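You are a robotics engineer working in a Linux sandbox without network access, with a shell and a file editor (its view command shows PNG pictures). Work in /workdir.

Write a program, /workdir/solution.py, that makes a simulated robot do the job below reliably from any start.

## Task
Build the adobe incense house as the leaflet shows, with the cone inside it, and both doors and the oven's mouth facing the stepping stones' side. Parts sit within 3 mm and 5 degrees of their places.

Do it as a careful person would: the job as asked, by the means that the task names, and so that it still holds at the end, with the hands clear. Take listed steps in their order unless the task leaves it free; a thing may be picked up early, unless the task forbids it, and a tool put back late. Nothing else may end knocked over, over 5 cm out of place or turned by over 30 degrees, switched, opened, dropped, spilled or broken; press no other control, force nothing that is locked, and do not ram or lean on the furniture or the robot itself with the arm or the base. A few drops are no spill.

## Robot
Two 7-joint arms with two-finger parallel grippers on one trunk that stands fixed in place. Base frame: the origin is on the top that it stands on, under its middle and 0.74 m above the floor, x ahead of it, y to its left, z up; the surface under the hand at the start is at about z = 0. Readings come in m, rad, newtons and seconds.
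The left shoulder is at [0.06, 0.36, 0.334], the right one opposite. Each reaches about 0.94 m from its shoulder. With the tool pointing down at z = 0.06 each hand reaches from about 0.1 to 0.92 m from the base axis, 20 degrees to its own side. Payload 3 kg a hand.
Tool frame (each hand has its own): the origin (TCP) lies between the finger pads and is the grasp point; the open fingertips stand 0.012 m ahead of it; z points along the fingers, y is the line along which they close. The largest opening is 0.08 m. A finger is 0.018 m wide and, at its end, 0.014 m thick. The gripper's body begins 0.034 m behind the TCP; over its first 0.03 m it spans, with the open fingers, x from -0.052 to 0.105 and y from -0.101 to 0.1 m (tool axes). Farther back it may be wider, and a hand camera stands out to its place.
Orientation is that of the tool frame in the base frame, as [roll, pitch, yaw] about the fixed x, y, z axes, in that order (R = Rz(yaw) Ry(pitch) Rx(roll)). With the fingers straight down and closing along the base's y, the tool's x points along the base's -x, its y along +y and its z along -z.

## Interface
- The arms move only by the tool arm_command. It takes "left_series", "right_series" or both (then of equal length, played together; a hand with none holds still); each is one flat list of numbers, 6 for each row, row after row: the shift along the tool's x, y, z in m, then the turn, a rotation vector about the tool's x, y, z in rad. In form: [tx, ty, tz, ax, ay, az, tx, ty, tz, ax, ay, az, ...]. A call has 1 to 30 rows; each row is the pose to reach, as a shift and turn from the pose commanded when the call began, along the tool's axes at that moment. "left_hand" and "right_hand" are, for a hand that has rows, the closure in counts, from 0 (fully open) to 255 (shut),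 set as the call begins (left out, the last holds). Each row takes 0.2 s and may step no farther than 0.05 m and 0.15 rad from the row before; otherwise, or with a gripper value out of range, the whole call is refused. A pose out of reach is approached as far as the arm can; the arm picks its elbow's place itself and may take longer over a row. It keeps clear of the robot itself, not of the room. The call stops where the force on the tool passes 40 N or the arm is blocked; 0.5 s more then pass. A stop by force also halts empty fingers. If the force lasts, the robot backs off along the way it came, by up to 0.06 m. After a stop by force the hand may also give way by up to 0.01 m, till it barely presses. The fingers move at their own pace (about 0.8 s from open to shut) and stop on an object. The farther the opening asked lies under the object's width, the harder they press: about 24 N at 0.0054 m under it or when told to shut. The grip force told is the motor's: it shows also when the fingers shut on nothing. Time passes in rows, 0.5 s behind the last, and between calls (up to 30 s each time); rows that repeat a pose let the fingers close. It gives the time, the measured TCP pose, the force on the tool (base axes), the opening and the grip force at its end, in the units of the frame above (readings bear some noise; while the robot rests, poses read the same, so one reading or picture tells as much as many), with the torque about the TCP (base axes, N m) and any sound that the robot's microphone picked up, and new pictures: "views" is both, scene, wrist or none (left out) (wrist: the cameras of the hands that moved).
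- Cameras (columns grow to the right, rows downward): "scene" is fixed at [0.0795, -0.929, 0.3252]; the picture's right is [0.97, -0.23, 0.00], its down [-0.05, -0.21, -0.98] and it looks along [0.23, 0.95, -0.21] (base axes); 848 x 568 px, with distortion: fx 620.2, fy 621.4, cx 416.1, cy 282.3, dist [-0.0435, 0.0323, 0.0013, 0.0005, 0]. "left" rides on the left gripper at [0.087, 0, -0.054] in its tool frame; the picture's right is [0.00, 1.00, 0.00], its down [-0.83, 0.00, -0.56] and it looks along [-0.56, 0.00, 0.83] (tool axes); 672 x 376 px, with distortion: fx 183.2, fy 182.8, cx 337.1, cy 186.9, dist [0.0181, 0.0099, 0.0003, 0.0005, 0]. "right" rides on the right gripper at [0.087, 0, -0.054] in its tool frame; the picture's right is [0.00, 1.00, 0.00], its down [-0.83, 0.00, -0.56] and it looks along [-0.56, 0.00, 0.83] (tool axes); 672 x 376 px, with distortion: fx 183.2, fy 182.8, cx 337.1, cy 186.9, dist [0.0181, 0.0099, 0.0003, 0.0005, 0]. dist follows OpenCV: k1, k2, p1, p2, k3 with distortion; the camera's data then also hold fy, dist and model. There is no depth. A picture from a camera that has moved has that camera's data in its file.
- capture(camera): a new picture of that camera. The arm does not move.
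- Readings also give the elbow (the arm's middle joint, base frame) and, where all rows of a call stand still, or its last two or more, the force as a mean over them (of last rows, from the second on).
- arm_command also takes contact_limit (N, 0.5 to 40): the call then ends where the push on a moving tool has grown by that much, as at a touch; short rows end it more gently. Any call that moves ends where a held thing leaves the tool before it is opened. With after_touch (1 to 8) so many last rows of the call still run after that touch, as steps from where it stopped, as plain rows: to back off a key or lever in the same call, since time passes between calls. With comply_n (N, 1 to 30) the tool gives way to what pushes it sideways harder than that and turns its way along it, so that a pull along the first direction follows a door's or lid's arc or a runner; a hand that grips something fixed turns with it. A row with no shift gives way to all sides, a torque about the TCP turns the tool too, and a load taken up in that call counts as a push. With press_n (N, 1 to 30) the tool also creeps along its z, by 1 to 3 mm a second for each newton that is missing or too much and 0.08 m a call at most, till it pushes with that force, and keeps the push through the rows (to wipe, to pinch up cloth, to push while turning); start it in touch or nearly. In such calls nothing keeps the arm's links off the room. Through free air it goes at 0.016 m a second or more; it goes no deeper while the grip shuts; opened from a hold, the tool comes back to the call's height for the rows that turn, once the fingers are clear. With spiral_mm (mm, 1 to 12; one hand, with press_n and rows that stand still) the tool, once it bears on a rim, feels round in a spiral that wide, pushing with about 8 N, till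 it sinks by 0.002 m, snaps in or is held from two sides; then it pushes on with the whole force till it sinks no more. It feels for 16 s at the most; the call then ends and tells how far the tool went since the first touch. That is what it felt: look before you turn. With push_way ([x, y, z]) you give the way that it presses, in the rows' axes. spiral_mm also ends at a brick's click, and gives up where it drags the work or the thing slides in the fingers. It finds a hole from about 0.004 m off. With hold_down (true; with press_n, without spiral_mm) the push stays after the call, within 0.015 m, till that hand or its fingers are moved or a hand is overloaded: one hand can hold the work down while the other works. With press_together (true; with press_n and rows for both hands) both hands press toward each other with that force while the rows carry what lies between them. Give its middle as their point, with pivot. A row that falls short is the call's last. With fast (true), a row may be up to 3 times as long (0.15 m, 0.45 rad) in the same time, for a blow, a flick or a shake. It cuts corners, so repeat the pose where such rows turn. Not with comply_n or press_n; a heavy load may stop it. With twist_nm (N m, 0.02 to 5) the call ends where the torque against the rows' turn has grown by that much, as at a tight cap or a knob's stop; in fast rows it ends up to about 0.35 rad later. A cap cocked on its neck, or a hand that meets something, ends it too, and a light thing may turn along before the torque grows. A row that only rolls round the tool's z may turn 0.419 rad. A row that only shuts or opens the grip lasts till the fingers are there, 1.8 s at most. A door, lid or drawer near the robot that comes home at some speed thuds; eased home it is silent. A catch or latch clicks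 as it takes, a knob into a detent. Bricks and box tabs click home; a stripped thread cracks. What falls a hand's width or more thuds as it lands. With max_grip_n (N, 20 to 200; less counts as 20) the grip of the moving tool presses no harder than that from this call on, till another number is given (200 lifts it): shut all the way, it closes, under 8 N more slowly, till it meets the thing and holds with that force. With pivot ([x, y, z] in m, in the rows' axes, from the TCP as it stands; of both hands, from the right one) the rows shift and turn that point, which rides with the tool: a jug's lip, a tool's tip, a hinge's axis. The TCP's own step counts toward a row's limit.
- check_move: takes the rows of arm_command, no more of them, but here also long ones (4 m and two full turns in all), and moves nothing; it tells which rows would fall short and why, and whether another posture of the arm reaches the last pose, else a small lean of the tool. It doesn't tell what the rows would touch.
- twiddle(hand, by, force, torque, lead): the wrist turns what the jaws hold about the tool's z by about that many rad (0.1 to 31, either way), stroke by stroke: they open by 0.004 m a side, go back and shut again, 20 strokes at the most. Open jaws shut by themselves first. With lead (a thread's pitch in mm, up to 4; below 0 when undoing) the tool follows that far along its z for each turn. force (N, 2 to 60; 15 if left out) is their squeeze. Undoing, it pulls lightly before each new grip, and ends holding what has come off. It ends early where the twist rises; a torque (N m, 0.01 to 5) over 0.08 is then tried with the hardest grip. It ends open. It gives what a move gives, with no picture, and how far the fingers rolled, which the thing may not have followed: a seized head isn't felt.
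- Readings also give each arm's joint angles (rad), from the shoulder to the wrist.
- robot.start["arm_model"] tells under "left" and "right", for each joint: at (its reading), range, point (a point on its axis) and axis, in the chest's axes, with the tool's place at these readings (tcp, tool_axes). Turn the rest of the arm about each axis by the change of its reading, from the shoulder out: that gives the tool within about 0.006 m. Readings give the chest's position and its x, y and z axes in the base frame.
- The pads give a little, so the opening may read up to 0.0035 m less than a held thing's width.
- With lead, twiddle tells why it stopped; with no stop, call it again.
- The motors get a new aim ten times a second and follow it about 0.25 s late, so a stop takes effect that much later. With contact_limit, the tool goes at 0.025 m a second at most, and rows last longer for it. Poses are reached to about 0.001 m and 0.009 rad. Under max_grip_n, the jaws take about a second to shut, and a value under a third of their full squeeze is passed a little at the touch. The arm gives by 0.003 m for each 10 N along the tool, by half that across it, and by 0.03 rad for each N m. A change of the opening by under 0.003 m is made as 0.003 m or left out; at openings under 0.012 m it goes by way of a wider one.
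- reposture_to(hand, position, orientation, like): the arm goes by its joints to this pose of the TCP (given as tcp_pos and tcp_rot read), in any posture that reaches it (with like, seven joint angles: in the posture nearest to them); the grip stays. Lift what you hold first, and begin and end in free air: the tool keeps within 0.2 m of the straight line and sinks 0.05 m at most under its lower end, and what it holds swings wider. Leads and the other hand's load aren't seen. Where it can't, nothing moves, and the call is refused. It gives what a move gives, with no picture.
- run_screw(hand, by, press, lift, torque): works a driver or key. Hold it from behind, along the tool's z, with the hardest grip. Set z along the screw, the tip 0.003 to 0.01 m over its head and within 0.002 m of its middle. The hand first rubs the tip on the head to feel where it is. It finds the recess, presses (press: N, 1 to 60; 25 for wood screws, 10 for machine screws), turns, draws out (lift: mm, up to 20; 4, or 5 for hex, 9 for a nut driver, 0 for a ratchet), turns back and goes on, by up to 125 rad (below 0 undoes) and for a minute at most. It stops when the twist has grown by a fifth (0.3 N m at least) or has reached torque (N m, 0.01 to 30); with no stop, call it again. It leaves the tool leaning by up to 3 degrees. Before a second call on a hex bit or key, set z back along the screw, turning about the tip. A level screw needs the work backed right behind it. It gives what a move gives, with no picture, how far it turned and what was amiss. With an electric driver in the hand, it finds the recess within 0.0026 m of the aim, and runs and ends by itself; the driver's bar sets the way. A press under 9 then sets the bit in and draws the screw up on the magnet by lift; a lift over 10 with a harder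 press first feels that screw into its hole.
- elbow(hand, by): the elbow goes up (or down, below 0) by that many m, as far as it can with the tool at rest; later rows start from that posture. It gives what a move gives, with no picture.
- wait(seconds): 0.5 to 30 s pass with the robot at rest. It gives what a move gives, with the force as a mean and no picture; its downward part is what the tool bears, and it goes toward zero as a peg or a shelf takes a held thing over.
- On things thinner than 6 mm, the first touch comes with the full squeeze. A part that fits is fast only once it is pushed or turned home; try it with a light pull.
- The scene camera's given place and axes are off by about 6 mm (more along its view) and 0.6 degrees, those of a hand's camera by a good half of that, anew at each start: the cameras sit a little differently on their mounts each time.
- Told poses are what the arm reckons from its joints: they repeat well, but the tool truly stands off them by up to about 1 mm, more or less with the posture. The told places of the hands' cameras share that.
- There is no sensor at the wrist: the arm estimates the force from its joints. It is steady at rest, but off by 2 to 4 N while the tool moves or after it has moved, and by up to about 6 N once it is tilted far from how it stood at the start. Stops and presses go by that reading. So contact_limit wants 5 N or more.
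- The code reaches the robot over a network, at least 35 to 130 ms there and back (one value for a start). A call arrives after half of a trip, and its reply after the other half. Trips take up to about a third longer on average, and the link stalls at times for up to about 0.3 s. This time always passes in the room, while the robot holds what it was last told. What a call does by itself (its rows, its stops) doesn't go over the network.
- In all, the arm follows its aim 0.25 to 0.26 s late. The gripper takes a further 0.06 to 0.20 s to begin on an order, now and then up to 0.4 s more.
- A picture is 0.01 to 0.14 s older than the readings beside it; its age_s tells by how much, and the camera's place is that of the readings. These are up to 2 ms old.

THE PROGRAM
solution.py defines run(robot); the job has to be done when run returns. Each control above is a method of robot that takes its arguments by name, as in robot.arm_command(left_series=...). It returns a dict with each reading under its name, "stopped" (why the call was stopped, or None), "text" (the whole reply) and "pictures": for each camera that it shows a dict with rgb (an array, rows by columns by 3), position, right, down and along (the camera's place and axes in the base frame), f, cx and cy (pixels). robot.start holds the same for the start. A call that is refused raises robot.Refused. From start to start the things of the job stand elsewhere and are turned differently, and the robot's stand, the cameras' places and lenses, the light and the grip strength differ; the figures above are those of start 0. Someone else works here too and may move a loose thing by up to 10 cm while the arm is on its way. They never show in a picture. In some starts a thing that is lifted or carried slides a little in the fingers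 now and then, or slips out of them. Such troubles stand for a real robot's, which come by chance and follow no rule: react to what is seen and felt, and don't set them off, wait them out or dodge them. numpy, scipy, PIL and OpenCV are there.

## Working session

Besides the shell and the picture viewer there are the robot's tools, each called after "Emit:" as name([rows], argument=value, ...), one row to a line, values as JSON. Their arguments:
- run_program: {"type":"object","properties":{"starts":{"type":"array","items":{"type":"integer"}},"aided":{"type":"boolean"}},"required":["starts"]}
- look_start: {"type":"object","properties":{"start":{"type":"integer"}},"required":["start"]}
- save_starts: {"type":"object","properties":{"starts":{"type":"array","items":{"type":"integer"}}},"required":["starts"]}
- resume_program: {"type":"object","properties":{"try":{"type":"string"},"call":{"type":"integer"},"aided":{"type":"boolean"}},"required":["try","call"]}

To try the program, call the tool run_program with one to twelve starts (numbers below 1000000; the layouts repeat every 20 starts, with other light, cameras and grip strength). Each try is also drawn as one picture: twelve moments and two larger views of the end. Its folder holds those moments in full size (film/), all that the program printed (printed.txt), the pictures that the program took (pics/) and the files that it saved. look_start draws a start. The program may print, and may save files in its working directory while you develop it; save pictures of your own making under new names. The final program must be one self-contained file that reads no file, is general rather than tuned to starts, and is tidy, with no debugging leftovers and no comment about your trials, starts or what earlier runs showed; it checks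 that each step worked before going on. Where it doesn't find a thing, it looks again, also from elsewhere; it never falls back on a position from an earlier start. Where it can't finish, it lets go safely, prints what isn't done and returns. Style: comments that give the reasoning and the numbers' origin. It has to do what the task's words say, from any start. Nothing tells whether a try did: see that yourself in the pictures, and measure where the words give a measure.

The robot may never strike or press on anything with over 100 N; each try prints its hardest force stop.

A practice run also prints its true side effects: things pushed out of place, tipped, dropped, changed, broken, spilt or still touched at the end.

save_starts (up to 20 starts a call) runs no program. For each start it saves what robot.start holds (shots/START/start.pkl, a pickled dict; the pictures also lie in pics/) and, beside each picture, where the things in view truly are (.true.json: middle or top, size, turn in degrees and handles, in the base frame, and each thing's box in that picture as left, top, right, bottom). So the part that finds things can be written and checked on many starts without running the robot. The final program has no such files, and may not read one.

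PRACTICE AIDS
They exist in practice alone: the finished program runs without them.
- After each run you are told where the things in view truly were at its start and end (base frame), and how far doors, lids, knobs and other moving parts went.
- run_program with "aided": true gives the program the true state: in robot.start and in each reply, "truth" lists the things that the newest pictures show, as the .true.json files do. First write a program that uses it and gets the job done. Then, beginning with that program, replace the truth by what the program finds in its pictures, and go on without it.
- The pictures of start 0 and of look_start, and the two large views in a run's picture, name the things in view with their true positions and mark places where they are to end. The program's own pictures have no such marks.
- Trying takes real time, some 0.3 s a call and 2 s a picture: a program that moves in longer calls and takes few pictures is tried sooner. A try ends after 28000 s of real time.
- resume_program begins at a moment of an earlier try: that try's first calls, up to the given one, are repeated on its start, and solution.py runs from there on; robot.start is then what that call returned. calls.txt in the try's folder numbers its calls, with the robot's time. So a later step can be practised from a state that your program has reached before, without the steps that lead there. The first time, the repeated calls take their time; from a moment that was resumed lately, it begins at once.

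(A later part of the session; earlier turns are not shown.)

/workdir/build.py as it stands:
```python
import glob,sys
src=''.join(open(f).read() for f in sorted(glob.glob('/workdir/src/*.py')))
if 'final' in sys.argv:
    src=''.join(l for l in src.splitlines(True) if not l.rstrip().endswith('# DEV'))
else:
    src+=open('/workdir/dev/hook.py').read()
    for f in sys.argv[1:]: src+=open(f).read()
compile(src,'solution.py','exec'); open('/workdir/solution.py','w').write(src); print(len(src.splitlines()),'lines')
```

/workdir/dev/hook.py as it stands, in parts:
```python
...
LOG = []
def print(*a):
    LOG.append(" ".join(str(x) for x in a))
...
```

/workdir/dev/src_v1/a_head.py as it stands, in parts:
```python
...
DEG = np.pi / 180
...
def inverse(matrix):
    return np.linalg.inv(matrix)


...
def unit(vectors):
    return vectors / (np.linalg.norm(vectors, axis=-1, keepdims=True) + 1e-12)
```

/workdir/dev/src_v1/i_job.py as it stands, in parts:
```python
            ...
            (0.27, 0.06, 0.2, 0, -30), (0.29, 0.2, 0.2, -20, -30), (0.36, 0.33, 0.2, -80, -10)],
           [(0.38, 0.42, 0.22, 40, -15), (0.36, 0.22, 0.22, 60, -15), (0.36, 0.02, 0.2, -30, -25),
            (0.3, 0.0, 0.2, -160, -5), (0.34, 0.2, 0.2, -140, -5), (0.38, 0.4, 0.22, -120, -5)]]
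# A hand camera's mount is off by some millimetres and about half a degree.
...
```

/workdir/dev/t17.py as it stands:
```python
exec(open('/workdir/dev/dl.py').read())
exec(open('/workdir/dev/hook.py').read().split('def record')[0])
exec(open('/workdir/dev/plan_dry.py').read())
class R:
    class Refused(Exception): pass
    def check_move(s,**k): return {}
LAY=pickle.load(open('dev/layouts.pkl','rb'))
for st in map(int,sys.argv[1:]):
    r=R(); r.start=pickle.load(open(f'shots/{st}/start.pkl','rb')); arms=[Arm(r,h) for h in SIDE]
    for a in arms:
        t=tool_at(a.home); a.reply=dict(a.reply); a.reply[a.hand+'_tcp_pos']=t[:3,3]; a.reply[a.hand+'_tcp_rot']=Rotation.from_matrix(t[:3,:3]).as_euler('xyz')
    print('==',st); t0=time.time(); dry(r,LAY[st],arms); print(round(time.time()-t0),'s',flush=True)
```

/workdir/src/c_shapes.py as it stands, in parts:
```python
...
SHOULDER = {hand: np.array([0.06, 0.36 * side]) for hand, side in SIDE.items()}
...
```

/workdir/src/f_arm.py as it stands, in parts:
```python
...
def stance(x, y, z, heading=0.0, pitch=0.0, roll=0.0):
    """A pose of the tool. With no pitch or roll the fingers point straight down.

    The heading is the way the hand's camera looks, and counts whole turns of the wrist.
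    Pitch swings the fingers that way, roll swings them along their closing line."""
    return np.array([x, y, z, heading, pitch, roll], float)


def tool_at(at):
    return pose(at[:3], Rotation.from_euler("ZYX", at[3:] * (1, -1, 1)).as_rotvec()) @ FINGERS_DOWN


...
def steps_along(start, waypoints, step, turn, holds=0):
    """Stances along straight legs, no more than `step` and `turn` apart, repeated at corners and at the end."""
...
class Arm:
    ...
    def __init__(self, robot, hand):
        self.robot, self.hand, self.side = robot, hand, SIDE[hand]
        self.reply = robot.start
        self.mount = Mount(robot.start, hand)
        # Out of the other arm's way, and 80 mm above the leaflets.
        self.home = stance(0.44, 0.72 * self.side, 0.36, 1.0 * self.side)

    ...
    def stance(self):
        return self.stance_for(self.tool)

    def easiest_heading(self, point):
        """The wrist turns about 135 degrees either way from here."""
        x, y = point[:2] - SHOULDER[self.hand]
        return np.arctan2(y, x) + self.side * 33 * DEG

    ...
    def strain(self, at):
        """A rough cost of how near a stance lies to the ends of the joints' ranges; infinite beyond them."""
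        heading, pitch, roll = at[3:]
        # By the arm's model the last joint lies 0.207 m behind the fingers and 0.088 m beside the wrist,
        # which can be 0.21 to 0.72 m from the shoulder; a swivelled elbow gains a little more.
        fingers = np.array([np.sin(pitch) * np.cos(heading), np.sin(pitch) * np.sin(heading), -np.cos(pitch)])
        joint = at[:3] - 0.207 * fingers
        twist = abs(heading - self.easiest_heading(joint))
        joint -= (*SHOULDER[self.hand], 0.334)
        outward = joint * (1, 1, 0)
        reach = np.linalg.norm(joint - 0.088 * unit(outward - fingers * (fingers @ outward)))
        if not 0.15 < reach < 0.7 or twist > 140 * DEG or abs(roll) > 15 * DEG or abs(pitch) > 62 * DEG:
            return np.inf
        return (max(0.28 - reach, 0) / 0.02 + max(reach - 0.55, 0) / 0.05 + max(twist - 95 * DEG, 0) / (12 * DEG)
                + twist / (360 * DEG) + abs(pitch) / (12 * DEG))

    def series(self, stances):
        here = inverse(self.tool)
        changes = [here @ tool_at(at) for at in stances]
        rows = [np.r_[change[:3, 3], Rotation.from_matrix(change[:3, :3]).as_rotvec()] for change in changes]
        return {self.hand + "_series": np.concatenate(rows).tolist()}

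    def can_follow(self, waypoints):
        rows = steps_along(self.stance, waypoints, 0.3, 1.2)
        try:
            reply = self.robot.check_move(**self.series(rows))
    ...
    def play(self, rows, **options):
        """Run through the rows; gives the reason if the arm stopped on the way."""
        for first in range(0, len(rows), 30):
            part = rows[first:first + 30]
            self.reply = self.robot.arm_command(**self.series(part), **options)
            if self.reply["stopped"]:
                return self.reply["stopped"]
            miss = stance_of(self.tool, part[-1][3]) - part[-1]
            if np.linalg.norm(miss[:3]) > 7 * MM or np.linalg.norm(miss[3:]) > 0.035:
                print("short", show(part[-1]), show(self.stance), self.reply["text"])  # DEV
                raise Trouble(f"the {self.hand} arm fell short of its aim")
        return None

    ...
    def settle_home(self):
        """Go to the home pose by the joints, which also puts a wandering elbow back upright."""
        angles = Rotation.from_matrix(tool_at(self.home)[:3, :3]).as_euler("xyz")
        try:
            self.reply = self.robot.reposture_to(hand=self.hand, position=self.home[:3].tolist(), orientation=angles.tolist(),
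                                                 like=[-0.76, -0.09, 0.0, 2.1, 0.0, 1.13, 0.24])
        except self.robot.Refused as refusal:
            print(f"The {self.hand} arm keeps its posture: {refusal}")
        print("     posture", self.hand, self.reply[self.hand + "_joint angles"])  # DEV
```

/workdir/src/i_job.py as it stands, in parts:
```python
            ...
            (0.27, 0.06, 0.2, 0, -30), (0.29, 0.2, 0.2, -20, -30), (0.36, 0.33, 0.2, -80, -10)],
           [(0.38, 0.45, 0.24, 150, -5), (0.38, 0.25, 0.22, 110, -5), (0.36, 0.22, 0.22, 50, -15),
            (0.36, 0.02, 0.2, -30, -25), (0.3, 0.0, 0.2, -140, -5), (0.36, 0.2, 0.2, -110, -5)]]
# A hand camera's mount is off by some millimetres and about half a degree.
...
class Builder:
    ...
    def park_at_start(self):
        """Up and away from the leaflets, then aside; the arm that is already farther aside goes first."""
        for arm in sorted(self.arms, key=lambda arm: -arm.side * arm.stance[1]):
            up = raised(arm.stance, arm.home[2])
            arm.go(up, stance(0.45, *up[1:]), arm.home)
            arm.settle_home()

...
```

View /workdir/start0/pics/000_scene.png

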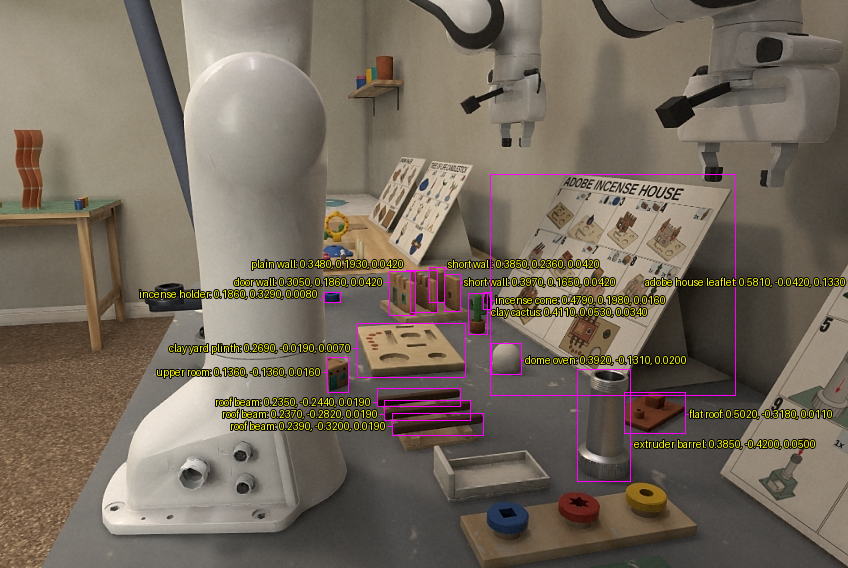

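```bash
cd /workdir && python3 - <<'E'
import re
p='src/f_arm.py'; s=open(p).read()
s=s.replace('''        # Out of the other arm's way, and 80 mm above the leaflets.
        self.home = stance(0.44, 0.72 * self.side, 0.36, 1.0 * self.side)''','''        # Out of the other arm's way, 80 mm above the leaflets, and turned to the middle of the headings in use.
        self.home = stance(0.44, 0.72 * self.side, 0.36, -70 * DEG * self.side)''')
s=s.replace('''        """The wrist turns about 135 degrees either way from here."""
        x, y = point[:2] - SHOULDER[self.hand]
        return np.arctan2(y, x) + self.side * 33 * DEG''','''        """By the arm's model the wrist turns 164 degrees either way from here."""
        x, y = point[:2] - SHOULDER[self.hand]
        return np.arctan2(y, x) - self.side * 45 * DEG''')
s=s.replace("twist > 140 * DEG or","twist > 170 * DEG or").replace("max(twist - 95 * DEG, 0) / (12 * DEG)","max(twist - 125 * DEG, 0) / (12 * DEG)")
s=s.replace('''        here = inverse(self.tool)
        changes = [here @ tool_at(at) for at in stances]
        rows = [np.r_[change[:3, 3], Rotation.from_matrix(change[:3, :3]).as_rotvec()] for change in changes]
        return {self.hand + "_series": np.concatenate(rows).tolist()}

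    def can_follow(self, waypoints):
        rows = steps_along(self.stance, waypoints, 0.3, 1.2)
''','''        rows, turn = [], np.zeros(3)
        for at in stances:
            change = inverse(self.tool) @ tool_at(at)
            short = Rotation.from_matrix(change[:3, :3]).as_rotvec()
            # Past half a turn the rotation vector has to grow on, or the wrist would go round the other way.
            turn = min((short, short - 2 * np.pi * unit(short)), key=lambda option: np.linalg.norm(option - turn))
            rows += [*change[:3, 3], *turn]
        return {self.hand + "_series": [float(value) for value in rows]}

    def can_follow(self, waypoints):
        for step in (0.1, 0.15, 0.2, 0.3):
            rows = steps_along(self.stance, waypoints, step, 4 * step)
            if len(rows) <= 30:
                break
''')
s=s.replace('''        for first in range(0, len(rows), 30):
            part = rows[first:first + 30]''','''        for first in range(0, len(rows), 24):
            part = rows[first:first + 24]''')
s=s.replace("like=[-0.76, -0.09, 0.0, 2.1, 0.0, 1.13, 0.24]","like=[-0.76, -0.09, 0.0, 2.1, 0.0, 1.13, -1.98]")
open(p,'w').write(s)
p='src/i_job.py'; s=open(p).read()
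s=s.replace('''           [(0.38, 0.45, 0.24, 150, -5), (0.38, 0.25, 0.22, 110, -5), (0.36, 0.22, 0.22, 50, -15),
            (0.36, 0.02, 0.2, -30, -25), (0.3, 0.0, 0.2, -140, -5), (0.36, 0.2, 0.2, -110, -5)]]''','''           [(0.38, 0.42, 0.22, 40, -15), (0.36, 0.22, 0.22, 60, -15), (0.36, 0.02, 0.2, -30, -25),
            (0.3, 0.0, 0.2, -160, -5), (0.34, 0.2, 0.2, -140, -5), (0.38, 0.4, 0.22, -120, -5)]]''')
open(p,'w').write(s)
E
cat > dev/x4.py <<'E'

def _run(robot):
    b = Builder(robot); b.park_at_start()
    for a in b.arms:
        for p, pitch in (((0.3, 0.0), 0), ((0.36, 0.2), 0), ((0.3, 0.0), 30), ((0.3, 0.0), -30), ((0.45, 0.45), 0)):
            p = np.array([p[0], p[1] * a.side]); h0 = a.easiest_heading(p); out = []
            for tw in (-175, -160, -145, -120, 120, 145, 160, 175):
                n = len(LOG)
                ok = a.can_follow([stance(*p, 0.2, h0), stance(*p, 0.2, h0 + tw * DEG), stance(*p, 0.1, h0 + tw * DEG, pitch * DEG)])
                out.append(f"{tw}({(h0 - a.home[3]) / DEG + tw:.0f}):{int(ok)}")
            print(a.hand, p, pitch, *out)
E
python3 build.py dev/x4.py; export OMP_NUM_THREADS=1 OPENBLAS_NUM_THREADS=1; (python3 dev/t17.py 0 1 2 6 11 > /tmp/a.txt 2>&1 &) ; (python3 dev/t17.py 13 15 17 19 > /tmp/b.txt 2>&1 &)
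```

```text
1852 lines
```

Emit:
run_program(starts=[5], aided=true)

```text
start 5: the program ran to its end; ended at 29 s after 85 calls; force stops 0; side effects: none; picture: runs/014_start5/film.png
truly, at the start (base frame, m): clay yard plinth middle [0.294, -0.002, 0.007], turned -92.0 degrees; door wall middle [0.247, 0.264, 0.042], turned -86.0 degrees; plain wall middle [0.291, 0.268, 0.042], turned -86.0 degrees; short wall middle [0.332, 0.307, 0.042], turned -86.0 degrees; short wall middle [0.337, 0.235, 0.042], turned -86.0 degrees; roof beam middle [0.265, -0.145, 0.019], turned 2.0 degrees; roof beam middle [0.267, -0.183, 0.019], turned 2.0 degrees; roof beam middle [0.268, -0.221, 0.019], turned 2.0 degrees; flat roof middle [0.456, -0.204, 0.011], turned 101.0 degrees; upper room middle [0.407, 0.22, 0.016], turned -83.0 degrees; chimney pot middle [0.448, -0.032, 0.013], turned -1.0 degrees; incense holder middle [0.142, 0.111, 0.008], turned -7.0 degrees; incense cone middle [0.514, 0.291, 0.016], turned -75.0 degrees; dome oven middle [0.413, 0.039, 0.02], turned -19.0 degrees; clay cactus middle [0.319, -0.273, 0.034], turned 10.0 degrees; adobe house leaflet middle [0.632, -0.008, 0.133], turned -92.0 degrees
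truly, at the end (base frame, m): clay yard plinth middle [0.294, -0.002, 0.007], turned -92.0 degrees; door wall middle [0.247, 0.264, 0.042], turned -86.0 degrees; plain wall middle [0.291, 0.268, 0.042], turned -86.0 degrees; short wall middle [0.332, 0.307, 0.042], turned -86.0 degrees; short wall middle [0.337, 0.235, 0.042], turned -86.0 degrees; roof beam middle [0.265, -0.145, 0.019], turned 2.0 degrees; roof beam middle [0.267, -0.183, 0.019], turned 2.0 degrees; roof beam middle [0.268, -0.221, 0.019], turned 2.0 degrees; flat roof middle [0.456, -0.204, 0.011], turned 101.0 degrees; upper room middle [0.407, 0.22, 0.016], turned -83.0 degrees; chimney pot middle [0.448, -0.032, 0.013], turned -1.0 degrees; incense holder middle [0.142, 0.111, 0.008], turned -7.0 degrees; incense cone middle [0.514, 0.291, 0.016], turned -75.0 degrees; dome oven middle [0.413, 0.039, 0.02], turned -19.0 degrees; clay cactus middle [0.319, -0.273, 0.034], turned 10.0 degrees; candle middle [0.347, 0.709, 0.04], turned -90.0 degrees
real 47 cpu 1 seated 0 troubles 0 []
```

```bash
cd /workdir && cat runs/014_start5/log.txt | cut -c1-200; sleep 100; cat /tmp/a.txt /tmp/b.txt | grep -v "plan " 
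```

```text
     posture left [-0.714, -0.093, -0.042, 2.105, -0.007, 1.127, -1.974]
     posture right [-0.709, -0.094, -0.047, 2.108, -0.009, 1.124, -1.97]
left [0.3 0. ] 0 -175(-206):1 -160(-191):1 -145(-176):1 -120(-151):1 120(89):1 145(114):1 160(129):1 175(144):1
left [0.36 0.2 ] 0 -175(-178):1 -160(-163):1 -145(-148):1 -120(-123):1 120(117):1 145(142):1 160(157):1 175(172):1
   check: left 18/18 [300.0 0.0 100.0 -276.3 30.0 0.0] joint 1 at its end (1 is at the shoulder) short by 0.013 m and 0.07 rad
left [0.3 0. ] 30 -175(-206):0 -160(-191):1 -145(-176):1 -120(-151):1 120(89):1 145(114):1 160(129):1 175(144):1
   check: left 17/17 [300.0 0.0 100.0 -261.3 -30.0 0.0] joint 1, 7 at its end (1 is at the shoulder) short by 0.023 m and 0.175 rad
   check: left 17/17 [300.0 0.0 100.0 -246.3 -30.0 0.0] joint 1 at its end (1 is at the shoulder) short by 0.031 m and 0.209 rad
left [0.3 0. ] -30 -175(-206):1 -160(-191):0 -145(-176):0 -120(-151):1 120(89):1 145(114):1 160(129):1 175(144):1
left [0.45 0.45] 0 -175(-137):1 -160(-122):1 -145(-107):1 -120(-82):1 120(158):1 145(183):1 160(198):1 175(213):1
right [ 0.3 -0. ] 0 -175(-144):1 -160(-129):1 -145(-114):1 -120(-89):1 120(151):1 145(176):1 160(191):1 175(206):1
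right [ 0.36 -0.2 ] 0 -175(-172):1 -160(-157):1 -145(-142):1 -120(-117):1 120(123):1 145(148):1 160(163):1 175(178):1
   check: right 18/18 [300.0 0.0 100.0 276.3 30.0 0.0] joint 1 at its end (1 is at the shoulder) short by 0.013 m and 0.07 rad
right [ 0.3 -0. ] 30 -175(-144):1 -160(-129):1 -145(-114):1 -120(-89):1 120(151):1 145(176):1 160(191):1 175(206):0
   check: right 17/17 [300.0 0.0 100.0 246.3 -30.0 0.0] joint 1 at its end (1 is at the shoulder) short by 0.034 m and 0.227 rad
   check: right 17/17 [300.0 0.0 100.0 261.3 -30.0 0.0] joint 1, 7 at its end (1 is at the shoulder) short by 0.021 m and 0.157 rad
right [ 0.3 -0. ] -30 -175(-144):1 -160(-129):1 -145(-114):1 -120(-89):1 120(151):1 145(176):0 160(191):0 175(206):1
right [ 0.45 -0.45] 0 -175(-213):1 -160(-198):1 -145(-183):1 -120(-158):1 120(82):1 145(107):1 160(122):1 175(137):1
== 0
  NO DIRECT PLAN incense cone 0
  NO PLAN AT ALL incense cone
  NO DIRECT PLAN flat roof 0
7 s
== 1
  NO DIRECT PLAN right beam 0
11 s
== 2
  NO DIRECT PLAN dome oven 0
  NO PLAN AT ALL dome oven
7 s
== 6
  NO DIRECT PLAN dome oven 1
13 s
== 11
  NO DIRECT PLAN middle beam 0
8 s
== 13
  NO DIRECT PLAN left wall 0
  NO DIRECT PLAN right wall 0
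  NO PLAN AT ALL right wall
9 s
== 15
  NO DIRECT PLAN cactus 0
7 s
== 17
  NO DIRECT PLAN dome oven 0
10 s
== 19
  missing cone
  NO DIRECT PLAN chimney pot 1
  NO PLAN AT ALL chimney pot
6 s
```

```bash
cd /workdir && python3 build.py
```

```text
1841 lines
```

Emit:
run_program(starts=[1,3,4,5,7,8], aided=true)

```text
start 1: the program ran to its end; ended at 740 s after 420 calls; force stops 0; side effects: adobe beam2 is still touched; picture: runs/015_start1/film.png
truly, at the start (base frame, m): clay yard plinth middle [0.277, 0.029, 0.007], turned 31.0 degrees; door wall middle [0.361, 0.235, 0.042], turned -90.0 degrees; plain wall middle [0.405, 0.235, 0.042], turned -90.0 degrees; short wall middle [0.449, 0.271, 0.042], turned -90.0 degrees; short wall middle [0.449, 0.199, 0.042], turned -90.0 degrees; roof beam middle [0.174, -0.15, 0.019], turned 30.0 degrees; roof beam middle [0.193, -0.182, 0.019], turned 30.0 degrees; roof beam middle [0.212, -0.215, 0.019], turned 30.0 degrees; flat roof middle [0.515, -0.305, 0.011], turned -92.0 degrees; upper room middle [0.417, 0.375, 0.016], turned 34.0 degrees; chimney pot middle [0.371, -0.157, 0.013], turned 161.0 degrees; incense holder middle [0.244, 0.258, 0.008], turned -85.0 degrees; incense cone middle [0.256, 0.187, 0.016], turned -19.0 degrees; dome oven middle [0.445, -0.168, 0.02], turned -54.0 degrees; clay cactus middle [0.312, -0.208, 0.034], turned 108.0 degrees; adobe house leaflet middle [0.639, 0.032, 0.133], turned -91.0 degrees
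truly, at the end (base frame, m): clay yard plinth middle [0.277, 0.029, 0.007], turned 31.0 degrees; door wall middle [0.256, -0.005, 0.041], turned 31.0 degrees; plain wall middle [0.222, 0.052, 0.041], turned -149.0 degrees; short wall middle [0.282, 0.049, 0.041], turned -59.0 degrees; short wall middle [0.195, -0.004, 0.041], turned -59.0 degrees; roof beam middle [0.217, 0.01, 0.059], turned 121.0 degrees; roof beam middle [0.421, -0.058, 0.096], turned 92.0 degrees; roof beam middle [0.212, -0.215, 0.019], turned 30.0 degrees; flat roof middle [0.515, -0.305, 0.011], turned -92.0 degrees; upper room middle [0.417, 0.375, 0.016], turned 34.0 degrees; chimney pot middle [0.371, -0.157, 0.013], turned 161.0 degrees; incense holder middle [0.239, 0.022, 0.015], turned -92.0 degrees; incense cone middle [0.24, 0.022, 0.031], turned -16.0 degrees; dome oven middle [0.445, -0.168, 0.02], turned -54.0 degrees; clay cactus middle [0.312, -0.208, 0.034], turned 108.0 degrees; adobe house leaflet middle [0.639, 0.032, 0.133], turned -91.0 degrees
real 874 cpu 65 seated 7 troubles 4 ['Not done: the right beam is not in its place']

start 3: the program ran to its end; ended at 1624 s after 1005 calls; force stops 0; side effects: none; picture: runs/015_start3/film.png
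truly, at the start (base frame, m): clay yard plinth middle [0.214, -0.023, 0.007], turned 86.0 degrees; door wall middle [0.383, 0.113, 0.042], turned -118.0 degrees; plain wall middle [0.422, 0.092, 0.042], turned -118.0 degrees; short wall middle [0.477, 0.104, 0.042], turned -118.0 degrees; short wall middle [0.444, 0.04, 0.042], turned -118.0 degrees; roof beam middle [0.226, -0.22, 0.019], turned -2.0 degrees; roof beam middle [0.225, -0.258, 0.019], turned -2.0 degrees; roof beam middle [0.224, -0.296, 0.019], turned -2.0 degrees; flat roof middle [0.367, -0.269, 0.011], turned 122.0 degrees; upper room middle [0.356, -0.063, 0.016], turned 116.0 degrees; chimney pot middle [0.241, 0.176, 0.013], turned -112.0 degrees; incense holder middle [0.125, 0.151, 0.008], turned -124.0 degrees; incense cone middle [0.312, 0.276, 0.016], turned -41.0 degrees; dome oven middle [0.475, -0.065, 0.02], turned -42.0 degrees; clay cactus middle [0.406, -0.161, 0.034], turned 39.0 degrees; adobe house leaflet middle [0.635, -0.114, 0.133], turned -89.0 degrees
truly, at the end (base frame, m): clay yard plinth middle [0.214, -0.023, 0.007], turned 86.0 degrees; door wall middle [0.263, -0.062, 0.019], turned 86.0 degrees; plain wall middle [0.164, -0.056, 0.041], turned -93.0 degrees; short wall middle [0.201, -0.007, 0.041], turned -4.0 degrees; short wall middle [0.194, -0.109, 0.041], turned 176.0 degrees; roof beam middle [0.218, -0.085, 0.039], turned 176.0 degrees; roof beam middle [0.199, -0.032, 0.048], turned -4.0 degrees; roof beam middle [0.399, 0.44, 0.005], turned 26.0 degrees; flat roof middle [0.367, -0.269, 0.011], turned 122.0 degrees; upper room middle [0.356, -0.063, 0.016], turned 116.0 degrees; chimney pot middle [0.241, 0.176, 0.013], turned -112.0 degrees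; incense holder middle [0.198, -0.058, 0.015], turned -126.0 degrees; incense cone middle [0.198, -0.059, 0.031], turned -45.0 degrees; dome oven middle [0.475, -0.065, 0.02], turned -42.0 degrees; clay cactus middle [0.406, -0.161, 0.034], turned 39.0 degrees; extruder leaflet middle [0.634, -0.725, 0.133], turned -90.0 degrees
real 1948 cpu 151 seated 8 troubles 9 ['Not done: the middle beam is not in its place']

start 4: the program ran to its end; ended at 984 s after 636 calls; force stops 0; side effects: none; picture: runs/015_start4/film.png
truly, at the start (base frame, m): clay yard plinth middle [0.2, 0.029, 0.007], turned -97.0 degrees; door wall middle [0.336, 0.168, 0.042], turned -88.0 degrees; plain wall middle [0.38, 0.17, 0.042], turned -88.0 degrees; short wall middle [0.423, 0.207, 0.042], turned -88.0 degrees; short wall middle [0.425, 0.135, 0.042], turned -88.0 degrees; roof beam middle [0.171, -0.177, 0.019], turned -16.0 degrees; roof beam middle [0.161, -0.213, 0.019], turned -16.0 degrees; roof beam middle [0.15, -0.249, 0.019], turned -16.0 degrees; flat roof middle [0.367, 0.016, 0.011], turned -31.0 degrees; upper room middle [0.176, 0.192, 0.016], turned -132.0 degrees; chimney pot middle [0.118, 0.187, 0.013], turned 157.0 degrees; incense holder middle [0.329, -0.068, 0.008], turned 160.0 degrees; incense cone middle [0.429, 0.349, 0.016], turned 47.0 degrees; dome oven middle [0.356, -0.271, 0.02], turned 92.0 degrees; clay cactus middle [0.344, -0.166, 0.034], turned -8.0 degrees; adobe house leaflet middle [0.589, -0.004, 0.133], turned -90.0 degrees
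truly, at the end (base frame, m): clay yard plinth middle [0.2, 0.029, 0.007], turned -97.0 degrees; door wall middle [0.185, 0.067, 0.041], turned -97.0 degrees; plain wall middle [0.251, 0.059, 0.041], turned -97.0 degrees; short wall middle [0.212, 0.013, 0.041], turned -7.0 degrees; short wall middle [0.225, 0.113, 0.041], turned -7.0 degrees; roof beam middle [0.222, 0.089, 0.059], turned -6.0 degrees; roof beam middle [0.215, 0.037, 0.059], turned -8.0 degrees; roof beam middle [0.219, 0.063, 0.059], turned -8.0 degrees; flat roof middle [0.219, 0.063, 0.074], turned -97.0 degrees; upper room middle [0.221, 0.081, 0.087], turned -97.0 degrees; chimney pot middle [0.12, 0.241, 0.013], turned 158.0 degrees; dome oven middle [0.356, -0.271, 0.02], turned 92.0 degrees; clay cactus middle [0.344, -0.166, 0.034], turned -8.0 degrees; extruder leaflet middle [0.584, -0.625, 0.133], turned -90.0 degrees; screw block middle [0.41, -0.795, 0.018], turned -90.0 degrees; coil die middle [0.374, -0.46, 0.023], turned -90.0 degrees
real 1164 cpu 81 seated 11 troubles 4 ['Not done: the chimney pot is not in its place']

start 5: the program ran to its end; ended at 533 s after 300 calls; force stops 0; side effects: none; picture: runs/015_start5/film.png
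truly, at the start (base frame, m): clay yard plinth middle [0.294, -0.002, 0.007], turned -92.0 degrees; door wall middle [0.247, 0.264, 0.042], turned -86.0 degrees; plain wall middle [0.291, 0.268, 0.042], turned -86.0 degrees; short wall middle [0.332, 0.307, 0.042], turned -86.0 degrees; short wall middle [0.337, 0.235, 0.042], turned -86.0 degrees; roof beam middle [0.265, -0.145, 0.019], turned 2.0 degrees; roof beam middle [0.267, -0.183, 0.019], turned 2.0 degrees; roof beam middle [0.268, -0.221, 0.019], turned 2.0 degrees; flat roof middle [0.456, -0.204, 0.011], turned 101.0 degrees; upper room middle [0.407, 0.22, 0.016], turned -83.0 degrees; chimney pot middle [0.448, -0.032, 0.013], turned -1.0 degrees; incense holder middle [0.142, 0.111, 0.008], turned -7.0 degrees; incense cone middle [0.514, 0.291, 0.016], turned -75.0 degrees; dome oven middle [0.413, 0.039, 0.02], turned -19.0 degrees; clay cactus middle [0.319, -0.273, 0.034], turned 10.0 degrees; adobe house leaflet middle [0.632, -0.008, 0.133], turned -92.0 degrees
truly, at the end (base frame, m): clay yard plinth middle [0.294, -0.002, 0.007], turned -92.0 degrees; door wall middle [0.247, 0.264, 0.042], turned -86.0 degrees; plain wall middle [0.291, 0.268, 0.042], turned -86.0 degrees; short wall middle [0.332, 0.307, 0.042], turned -86.0 degrees; short wall middle [0.337, 0.235, 0.042], turned -86.0 degrees; roof beam middle [0.265, -0.145, 0.019], turned 2.0 degrees; roof beam middle [0.267, -0.183, 0.019], turned 2.0 degrees; roof beam middle [0.268, -0.221, 0.019], turned 2.0 degrees; flat roof middle [0.456, -0.204, 0.011], turned 101.0 degrees; upper room middle [0.407, 0.22, 0.016], turned -83.0 degrees; chimney pot middle [0.448, -0.032, 0.013], turned -1.0 degrees; incense holder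 middle [0.31, 0.034, 0.015], turned -12.0 degrees; incense cone middle [0.311, 0.034, 0.031], turned -78.0 degrees; dome oven middle [0.413, 0.039, 0.02], turned -19.0 degrees; clay cactus middle [0.319, -0.273, 0.034], turned 10.0 degrees; slotted drying block middle [0.291, 0.268, 0.008], turned -86.0 degrees
real 535 cpu 50 seated 2 troubles 4 ['Not done: the door wall is not in its place']

start 7: the program ran to its end; ended at 1035 s after 621 calls; force stops 0; side effects: none; picture: runs/015_start7/film.png
truly, at the start (base frame, m): clay yard plinth middle [0.207, -0.045, 0.007], turned -6.0 degrees; door wall middle [0.301, 0.184, 0.042], turned -68.0 degrees; plain wall middle [0.342, 0.2, 0.042], turned -68.0 degrees; short wall middle [0.369, 0.25, 0.042], turned -68.0 degrees; short wall middle [0.396, 0.184, 0.042], turned -68.0 degrees; roof beam middle [0.174, -0.17, 0.019], turned 0.0 degrees; roof beam middle [0.174, -0.208, 0.019], turned 0.0 degrees; roof beam middle [0.174, -0.246, 0.019], turned 0.0 degrees; flat roof middle [0.416, -0.327, 0.011], turned 75.0 degrees; upper room middle [0.422, -0.225, 0.016], turned -27.0 degrees; chimney pot middle [0.363, -0.063, 0.013], turned -46.0 degrees; incense holder middle [0.141, 0.079, 0.008], turned 27.0 degrees; dome oven middle [0.362, -0.146, 0.02], turned -168.0 degrees; clay cactus middle [0.392, 0.035, 0.034], turned -14.0 degrees; extruder barrel middle [0.435, -0.47, 0.05], turned -90.0 degrees; coil die middle [0.424, -0.56, 0.023], turned -90.0 degrees
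truly, at the end (base frame, m): clay yard plinth middle [0.207, -0.046, 0.007], turned -6.0 degrees; door wall middle [0.169, -0.062, 0.041], turned -6.0 degrees; plain wall middle [0.176, 0.004, 0.041], turned -6.0 degrees; short wall middle [0.223, -0.034, 0.041], turned -96.0 degrees; short wall middle [0.122, -0.023, 0.041], turned 84.0 degrees; roof beam middle [0.173, -0.027, 0.059], turned 84.0 degrees; roof beam middle [0.147, -0.026, 0.059], turned -95.0 degrees; roof beam middle [0.198, -0.031, 0.059], turned 83.0 degrees; flat roof middle [0.172, -0.029, 0.074], turned -6.0 degrees; upper room middle [0.154, -0.026, 0.087], turned -6.0 degrees; chimney pot middle [0.198, -0.028, 0.084], turned -65.0 degrees; dome oven middle [0.269, -0.082, 0.027], turned -6.0 degrees; clay cactus middle [0.278, -0.019, 0.041], turned 2.0 degrees; extruder leaflet middle [0.634, -0.725, 0.133], turned -90.0 degrees; coil die middle [0.424, -0.56, 0.023], turned -90.0 degrees; star die middle [0.36, -0.56, 0.023], turned -90.0 degrees
real 1218 cpu 72 seated 14 troubles 0 []

start 8: the program ran to its end; ended at 521 s after 297 calls; force stops 0; side effects: none; picture: runs/015_start8/film.png
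truly, at the start (base frame, m): clay yard plinth middle [0.276, -0.017, 0.007], turned 19.0 degrees; door wall middle [0.268, 0.274, 0.042], turned -99.0 degrees; plain wall middle [0.312, 0.268, 0.042], turned -99.0 degrees; short wall middle [0.361, 0.297, 0.042], turned -99.0 degrees; short wall middle [0.35, 0.226, 0.042], turned -99.0 degrees; roof beam middle [0.297, -0.174, 0.019], turned 5.0 degrees; roof beam middle [0.3, -0.212, 0.019], turned 5.0 degrees; roof beam middle [0.304, -0.249, 0.019], turned 5.0 degrees; flat roof middle [0.449, -0.169, 0.011], turned -102.0 degrees; upper room middle [0.241, 0.149, 0.016], turned 0.0 degrees; chimney pot middle [0.469, -0.079, 0.013], turned -24.0 degrees; incense holder middle [0.337, 0.426, 0.008], turned -77.0 degrees; incense cone middle [0.43, 0.247, 0.016], turned -131.0 degrees; dome oven middle [0.446, 0.102, 0.02], turned -125.0 degrees; adobe house leaflet middle [0.617, -0.048, 0.133], turned -84.0 degrees; slotted drying block middle [0.312, 0.268, 0.008], turned -99.0 degrees
truly, at the end (base frame, m): clay yard plinth middle [0.276, -0.017, 0.007], turned 19.0 degrees; door wall middle [0.268, 0.274, 0.042], turned -99.0 degrees; plain wall middle [0.312, 0.268, 0.042], turned -99.0 degrees; short wall middle [0.361, 0.297, 0.042], turned -99.0 degrees; short wall middle [0.35, 0.226, 0.042], turned -99.0 degrees; roof beam middle [0.297, -0.174, 0.019], turned 5.0 degrees; roof beam middle [0.3, -0.212, 0.019], turned 5.0 degrees; roof beam middle [0.304, -0.249, 0.019], turned 5.0 degrees; flat roof middle [0.449, -0.169, 0.011], turned -102.0 degrees; upper room middle [0.241, 0.149, 0.016], turned 0.0 degrees; chimney pot middle [0.469, -0.079, 0.013], turned -24.0 degrees; incense holder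 middle [0.238, -0.015, 0.015], turned -104.0 degrees; incense cone middle [0.239, -0.015, 0.031], turned -127.0 degrees; dome oven middle [0.446, 0.102, 0.02], turned -125.0 degrees; clay cactus middle [0.088, -0.151, 0.034], turned 44.0 degrees; slotted drying block middle [0.312, 0.268, 0.008], turned -99.0 degrees
real 546 cpu 47 seated 2 troubles 4 ['Not done: the door wall is not in its place']
```

```bash
cd /workdir; for s in 5 8; do echo "#### $s"; sed -n '/== door wall/,$p' runs/015_start$s/log.txt | cut -c1-220 | head -30; done; echo "#### 1";  sed -n '/== left beam/,$p' runs/015_start1/log.txt | cut -c1-220 | head -120
```

```text
#### 5
== door wall 264.1 211.0
  heading door wall 35 [246.5 264.0 9.4 0.0 0.0 -85.6]
  plan door wall right cost 3.1 [246.5 264.0 60.1 94.4 12.0 0.0] [276.3 34.1 58.4 87.7 11.9 -0.1] 8 4 0.25
short [246.5 264.0 110.0 94.4 12.0 0.0] [313.0 264.3 164.2 94.5 12.1 -0.1] time_s: 275.6
left_tcp_pos: [0.4399, 0.7196, 0.36]
left_tcp_rot: [-3.14, 0.0, 1.918]
left_wrist_force: [0.0, 1.8, 0.0]
left_ft_torque: [-0.24, 0.05, -0.06]
left_grip_width: 0.021
left_grip_force: 0.1
left_joint angles: [-0.71, -0.093, -0.047, 2.103, -0.007, 1.133, -1.977]
left_elbow: [0.098, 0.397, 0.6559]
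right_tcp_pos: [0.313, 0.2643, 0.1642]
right_tcp_rot: [-3.14, 0.211, -1.492]
right_wrist_force: [-0.3, -0.8, 0.0]
right_ft_torque: [0.09, -0.06, 0.0]
right_grip_width: 0.0222
right_grip_force: 0.0
right_joint angles: [-1.567, -0.548, 2.71, 1.857, 0.524, 0.644, -0.829]
right_elbow: [0.0941, -0.131, 0.5649]
right hand out of reach, approached as far as the arm can: row 7 (row 7: the arm would meet the other arm; short by 0.012 m and 0.0 rad)
right joints allow a turn about the tool's z of: [0.0, -2.793]
chest position: [-0.0001, 0.0001, 0.3339]
chest axes: [[1.0, 0.0, 0.0], [0.0, 1.0, 0.0], [0.0, 0.0, 1.0]]
TROUBLE door wall: the right arm fell short of its aim; looking again
     posture right [-0.759, -0.094, 0.002, 2.103, 0.0, 1.134, -1.984]
     posture left [-0.693, -0.094, -0.063, 2.107, -0.007, 1.127, -1.976]
     posture right [-0.674, -0.094, -0.08, 2.107, -0.01, 1.126, -1.974]
  search leaflet 0.40 [540.1 -365.7 0.0 -0.0 0.0 0.5]
  plan door wall right cost 3.1 [246.3 264.2 60.5 94.3 12.0 -0.0] [276.4 34.6 58.3 87.9 11.9 -0.1] 8 4 0.25
#### 8
== door wall 260.9 134.2
  heading door wall 20 [268.1 273.6 9.4 -0.0 0.0 -98.7]
  plan door wall right cost 3.9 [268.1 273.6 58.4 81.3 0.0 0.0] [247.7 -46.7 57.1 198.5 -0.0 -0.1] 8 5 0.18
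short [268.1 273.6 110.0 81.3 0.0 0.0] [327.4 273.9 172.2 80.9 0.3 0.3] time_s: 273.7
left_tcp_pos: [0.4395, 0.7197, 0.3603]
left_tcp_rot: [3.138, -0.002, 1.92]
left_wrist_force: [-0.9, -0.2, 1.9]
left_ft_torque: [0.05, -0.09, -0.07]
left_grip_width: 0.0208
left_grip_force: 0.1
left_joint angles: [-0.777, -0.096, 0.017, 2.108, 0.0, 1.126, -1.981]
left_elbow: [0.0981, 0.3951, 0.6561]
right_tcp_pos: [0.3274, 0.2739, 0.1722]
right_tcp_rot: [3.136, 0.005, -1.73]
right_wrist_force: [0.8, -1.0, 0.0]
right_ft_torque: [0.3, 0.0, 0.02]
right_grip_width: 0.0218
right_grip_force: 0.1
right_joint angles: [-1.719, -0.618, 2.841, 1.634, 0.225, 0.92, -0.374]
right_elbow: [0.12, -0.1191, 0.546]
right hand out of reach, approached as far as the arm can: row 7 (row 7: the arm would meet the other arm; short by 0.022 m and 0.0 rad)
right joints allow a turn about the tool's z of: [0.0, -3.142]
chest position: [-0.0, 0.0001, 0.3338]
chest axes: [[1.0, 0.0, 0.0], [0.0, 1.0, 0.0], [0.0, 0.0, 1.0]]
TROUBLE door wall: the right arm fell short of its aim; looking again
     posture right [-0.778, -0.093, 0.019, 2.101, 0.002, 1.133, -1.981]
     posture left [-0.716, -0.089, -0.04, 2.098, -0.005, 1.138, -1.976]
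     posture right [-0.709, -0.091, -0.049, 2.101, -0.007, 1.133, -1.972]
  plan door wall right cost 3.9 [268.1 273.5 58.4 81.2 0.0 0.0] [247.6 -46.7 57.7 198.6 -0.0 -0.1] 8 5 0.18
short [268.1 273.5 110.0 81.2 0.0 0.0] [335.2 274.1 179.6 81.2 -0.0 -0.0] time_s: 355.3
#### 1
== left beam 489.0 320.6
  plan beam left cost 2.2 [131.8 -173.8 27.4 -149.6 -0.0 -0.0] [242.0 -32.5 66.8 -58.8 0.2 -0.0] 8 4 0.18
     measure beam #48 | beam 89 0.78 [-0.5 -0.3 -0.3 0.0 -0.0 -0.2]
     feel [0.2 0.1 0.5 -0.0 0.0 -0.2] None [0.7, -0.7, 0.9] 0.0198
     measure beam #49 | beam 240 0.88 [-0.0 0.1 -0.1 0.0 -0.0 -0.0]
     trim [0.2 0.0 0.3 0.0 0.0 -0.2]
   grip beam 0.009 39.6 [0.3, -0.6, 1.3]
     house left beam #50 | plinth 529 0.91 [0.3 0.2 0.4 0.2 0.0 -0.2] | beam 132 0.89 [-0.0 -0.0 -0.4 -0.0 -0.5 0.0]
     guides left beam  | door wall 94 0.80 [0.1 -0.1 -0.0 -0.0 0.0 -0.1] | plain wall 144 0.93 [0.1 -0.0 -0.0 -0.0 0.0 0.0]
     in hand [-0.2 -0.0 0.6 0.0 -0.5 -0.0]
     feel [0.7 0.1 0.2 0.3 -0.1 0.1] None [1.0, -1.6, 1.0] 0.009
     house left beam #51 | plinth 564 0.84 [0.2 -0.2 -0.1 -0.0 -0.1 -0.0] | beam 134 0.93 [0.0 -0.1 -0.2 -0.0 -0.6 -0.1]
     guides left beam  | door wall 104 0.77 [0.0 -0.0 -0.0 -0.0 0.0 -0.1] | plain wall 164 0.94 [0.1 0.0 -0.0 -0.0 -0.0 -0.0]
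     in hand [-0.2 -0.1 0.8 0.0 -1.1 0.1]
     trim [0.4 0.1 0.3 0.2 0.4 -0.0]
     trim [-0.7 0.1 0.2 -0.3 0.0 0.2]
     trim [0.5 -0.0 0.2 0.2 -0.2 -0.2]
     feel [0.0 -0.1 0.6 -0.2 0.1 0.0] None [-0.6, -1.2, 4.7] 0.009
   lowered left beam: -0.4 mm left
     house left beam #52 | plinth 575 0.89 [0.2 0.1 0.0 0.1 0.1 -0.0] | beam 93 0.89 [0.8 -0.2 0.4 0.0 0.1 -0.1]
     guides left beam  | door wall 109 0.81 [-0.1 0.0 -0.0 -0.0 0.0 0.0] | plain wall 161 0.93 [0.0 0.0 0.0 -0.0 0.0 0.1]
   seated left beam: 0.8 mm 0.4 deg [0.6 -0.5 -0.3 -0.1 0.3 -0.3]
     posture left [-0.595, -0.094, -0.157, 2.107, -0.023, 1.127, -1.962]
== right beam 549.5 320.6
     bare [220.0 220.0 0.0 0.0 0.0 0.0] 86809 0.75
     bare [200.0 200.0 0.0 0.0 0.0 0.0] 92621 0.75
     bare [220.0 200.0 0.0 0.0 0.0 0.0] 96528 0.78
     bare [220.0 240.0 0.0 0.0 0.0 0.0] 78423 0.75
     bare [200.0 220.0 0.0 0.0 0.0 0.0] 86529 0.75
     bare [240.0 220.0 0.0 0.0 0.0 0.0] 88667 0.78
     bare [280.0 440.0 0.0 0.0 0.0 0.0] 45503 0.99
     bare [240.0 200.0 0.0 0.0 0.0 0.0] 101552 0.80
     bare [280.0 -320.0 0.0 0.0 0.0 0.0] 46097 0.77
     bare [240.0 240.0 0.0 0.0 0.0 0.0] 77673 0.77
     bare [200.0 180.0 0.0 0.0 0.0 0.0] 98508 0.77
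     bare [240.0 260.0 0.0 0.0 0.0 0.0] 67751 0.81
     bare [300.0 -320.0 0.0 0.0 0.0 0.0] 44522 0.71
     bare [320.0 -320.0 0.0 0.0 0.0 0.0] 43478 0.70
     bare [220.0 180.0 0.0 0.0 0.0 0.0] 106473 0.81
     bare [420.0 -60.0 0.0 0.0 0.0 0.0] 88788 0.98
     bare [260.0 -320.0 0.0 0.0 0.0 0.0] 48059 0.84
     bare [260.0 360.0 0.0 0.0 0.0 0.0] 50632 0.99
     bare [340.0 -300.0 0.0 0.0 0.0 0.0] 42744 0.87
  plan beam left cost 4.6 [193.3 -181.7 28.9 -149.6 -0.0 -0.0] [420.0 -60.0 14.5 -119.0 0.0 0.0] 8 4 0.18
     measure beam #53 | beam 72 0.89 [-1.4 0.1 -0.1 0.0 -0.0 -0.2]
     feel [0.0 -0.4 -0.6 -0.2 0.0 -0.0] None [0.9, -1.3, 0.5] 0.0201
     measure beam #54 | beam 161 0.88 [-0.3 -0.2 -0.2 0.0 -0.0 0.0]
     trim [0.2 -0.1 -0.4 -0.3 0.0 -0.0]
   grip beam 0.009 38.9 [0.9, -1.3, 0.6]
     bare [220.0 220.0 0.0 0.0 0.0 0.0] 86809 0.75
     bare [200.0 200.0 0.0 0.0 0.0 0.0] 92621 0.75
     bare [220.0 200.0 0.0 0.0 0.0 0.0] 96528 0.78
     bare [220.0 240.0 0.0 0.0 0.0 0.0] 78423 0.75
     bare [200.0 220.0 0.0 0.0 0.0 0.0] 86529 0.75
     bare [240.0 220.0 0.0 0.0 0.0 0.0] 88667 0.78
     bare [280.0 440.0 0.0 0.0 0.0 0.0] 45503 0.99
     bare [240.0 200.0 0.0 0.0 0.0 0.0] 101552 0.80
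     bare [280.0 -320.0 0.0 0.0 0.0 0.0] 46097 0.77
     bare [240.0 240.0 0.0 0.0 0.0 0.0] 77673 0.77
     bare [200.0 180.0 0.0 0.0 0.0 0.0] 98508 0.77
     bare [240.0 260.0 0.0 0.0 0.0 0.0] 67751 0.81
     bare [300.0 -320.0 0.0 0.0 0.0 0.0] 44522 0.71
     bare [320.0 -320.0 0.0 0.0 0.0 0.0] 43478 0.70
     bare [220.0 180.0 0.0 0.0 0.0 0.0] 106473 0.81
     bare [420.0 -60.0 0.0 0.0 0.0 0.0] 88788 0.98
     bare [260.0 -320.0 0.0 0.0 0.0 0.0] 48059 0.84
     bare [260.0 360.0 0.0 0.0 0.0 0.0] 50632 0.99
     bare [340.0 -300.0 0.0 0.0 0.0 0.0] 42744 0.87
     hand beam #55 | beam 58 0.98 [0.1 0.0 -0.1 0.0 -0.3 -0.0]
     in hand [-0.2 0.0 -0.3 -0.0 -0.3 0.0]
     bare [420.0 -60.0 0.0 0.0 0.0 61.0] 10973 0.48
TROUBLE right beam: something is on the spot meant for the beam; looking again
     posture left [-0.689, -0.094, -0.065, 2.105, -0.009, 1.129, -1.972]
     posture right [-0.723, -0.094, -0.035, 2.107, -0.002, 1.127, -1.977]
  search leaflet 0.50 [540.7 -373.1 0.0 0.0 0.0 0.1]
     bare [220.0 220.0 0.0 0.0 0.0 0.0] 21686 0.99
     bare [280.0 440.0 0.0 0.0 0.0 0.0] 6066 1.00
     bare [280.0 -320.0 0.0 0.0 0.0 0.0] 29351 0.76
     bare [300.0 -320.0 0.0 0.0 0.0 0.0] 28469 0.70
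     bare [320.0 -320.0 0.0 0.0 0.0 0.0] 27642 0.68
     bare [420.0 -60.0 0.0 0.0 0.0 0.0] 15532 0.94
     bare [240.0 300.0 0.0 0.0 0.0 0.0] 15645 1.00
     bare [260.0 -320.0 0.0 0.0 0.0 0.0] 30349 0.84
     bare [340.0 -300.0 0.0 0.0 0.0 0.0] 26225 0.87
     bare [400.0 -260.0 0.0 0.0 0.0 0.0] 22333 1.00
     hand beam #62 | beam 58 1.00 [0.0 -0.0 -0.1 -0.0 0.2 -0.1]
     in hand [-0.2 0.0 -0.1 0.0 -0.1 0.1]
     bare [420.0 -60.0 0.0 0.0 0.0 91.3] 10669 0.20
TROUBLE right beam: something is on the spot meant for the beam; looking again
     posture left [-0.744, -0.094, -0.014, 2.107, 0.0, 1.127, -1.983]
     posture right [-0.677, -0.093, -0.079, 2.105, -0.009, 1.129, -1.974]
     bare [220.0 220.0 0.0 0.0 0.0 0.0] 21788 0.99
     bare [280.0 440.0 0.0 0.0 0.0 0.0] 6016 1.00
     bare [280.0 -320.0 0.0 0.0 0.0 0.0] 29294 0.76
     bare [300.0 -320.0 0.0 0.0 0.0 0.0] 28434 0.70
     bare [320.0 -320.0 0.0 0.0 0.0 0.0] 27603 0.68
     bare [420.0 -60.0 0.0 0.0 0.0 0.0] 15403 0.94
     bare [240.0 300.0 0.0 0.0 0.0 0.0] 15522 1.00
     bare [260.0 -320.0 0.0 0.0 0.0 0.0] 30315 0.84
     bare [340.0 -300.0 0.0 0.0 0.0 0.0] 26202 0.87
     bare [400.0 -260.0 0.0 0.0 0.0 0.0] 22243 1.00
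     hand beam #69 | beam 58 1.00 [0.0 -0.0 -0.1 -0.0 -0.0 -0.0]
     in hand [-0.2 -0.0 -0.1 0.0 -0.1 0.1]
     bare [420.0 -60.0 0.0 0.0 0.0 91.2] 10612 0.23
TROUBLE right beam: something is on the spot meant for the beam; looking again
     posture left [-0.749, -0.093, -0.009, 2.105, -0.007, 1.127, -1.972]
     posture right [-0.653, -0.091, -0.105, 2.103, -0.005, 1.129, -1.979]
     bare [220.0 220.0 0.0 0.0 0.0 0.0] 21595 0.99
     bare [280.0 440.0 0.0 0.0 0.0 0.0] 5992 1.00
     bare [280.0 -320.0 0.0 0.0 0.0 0.0] 29266 0.76
     bare [300.0 -320.0 0.0 0.0 0.0 0.0] 28414 0.70
     bare [320.0 -320.0 0.0 0.0 0.0 0.0] 27581 0.68
     bare [420.0 -60.0 0.0 0.0 0.0 0.0] 15444 0.94
     bare [240.0 300.0 0.0 0.0 0.0 0.0] 15365 1.00
     bare [260.0 -320.0 0.0 0.0 0.0 0.0] 30258 0.84
     bare [340.0 -300.0 0.0 0.0 0.0 0.0] 26195 0.87
     bare [400.0 -260.0 0.0 0.0 0.0 0.0] 22258 1.00
     hand beam #76 | beam 58 1.00 [-0.0 -0.0 -0.0 -0.0 -0.0 0.0]
     in hand [-0.2 -0.0 -0.0 0.0 -0.1 0.1]
     bare [420.0 -60.0 0.0 0.0 0.0 91.3] 10560 0.23
```

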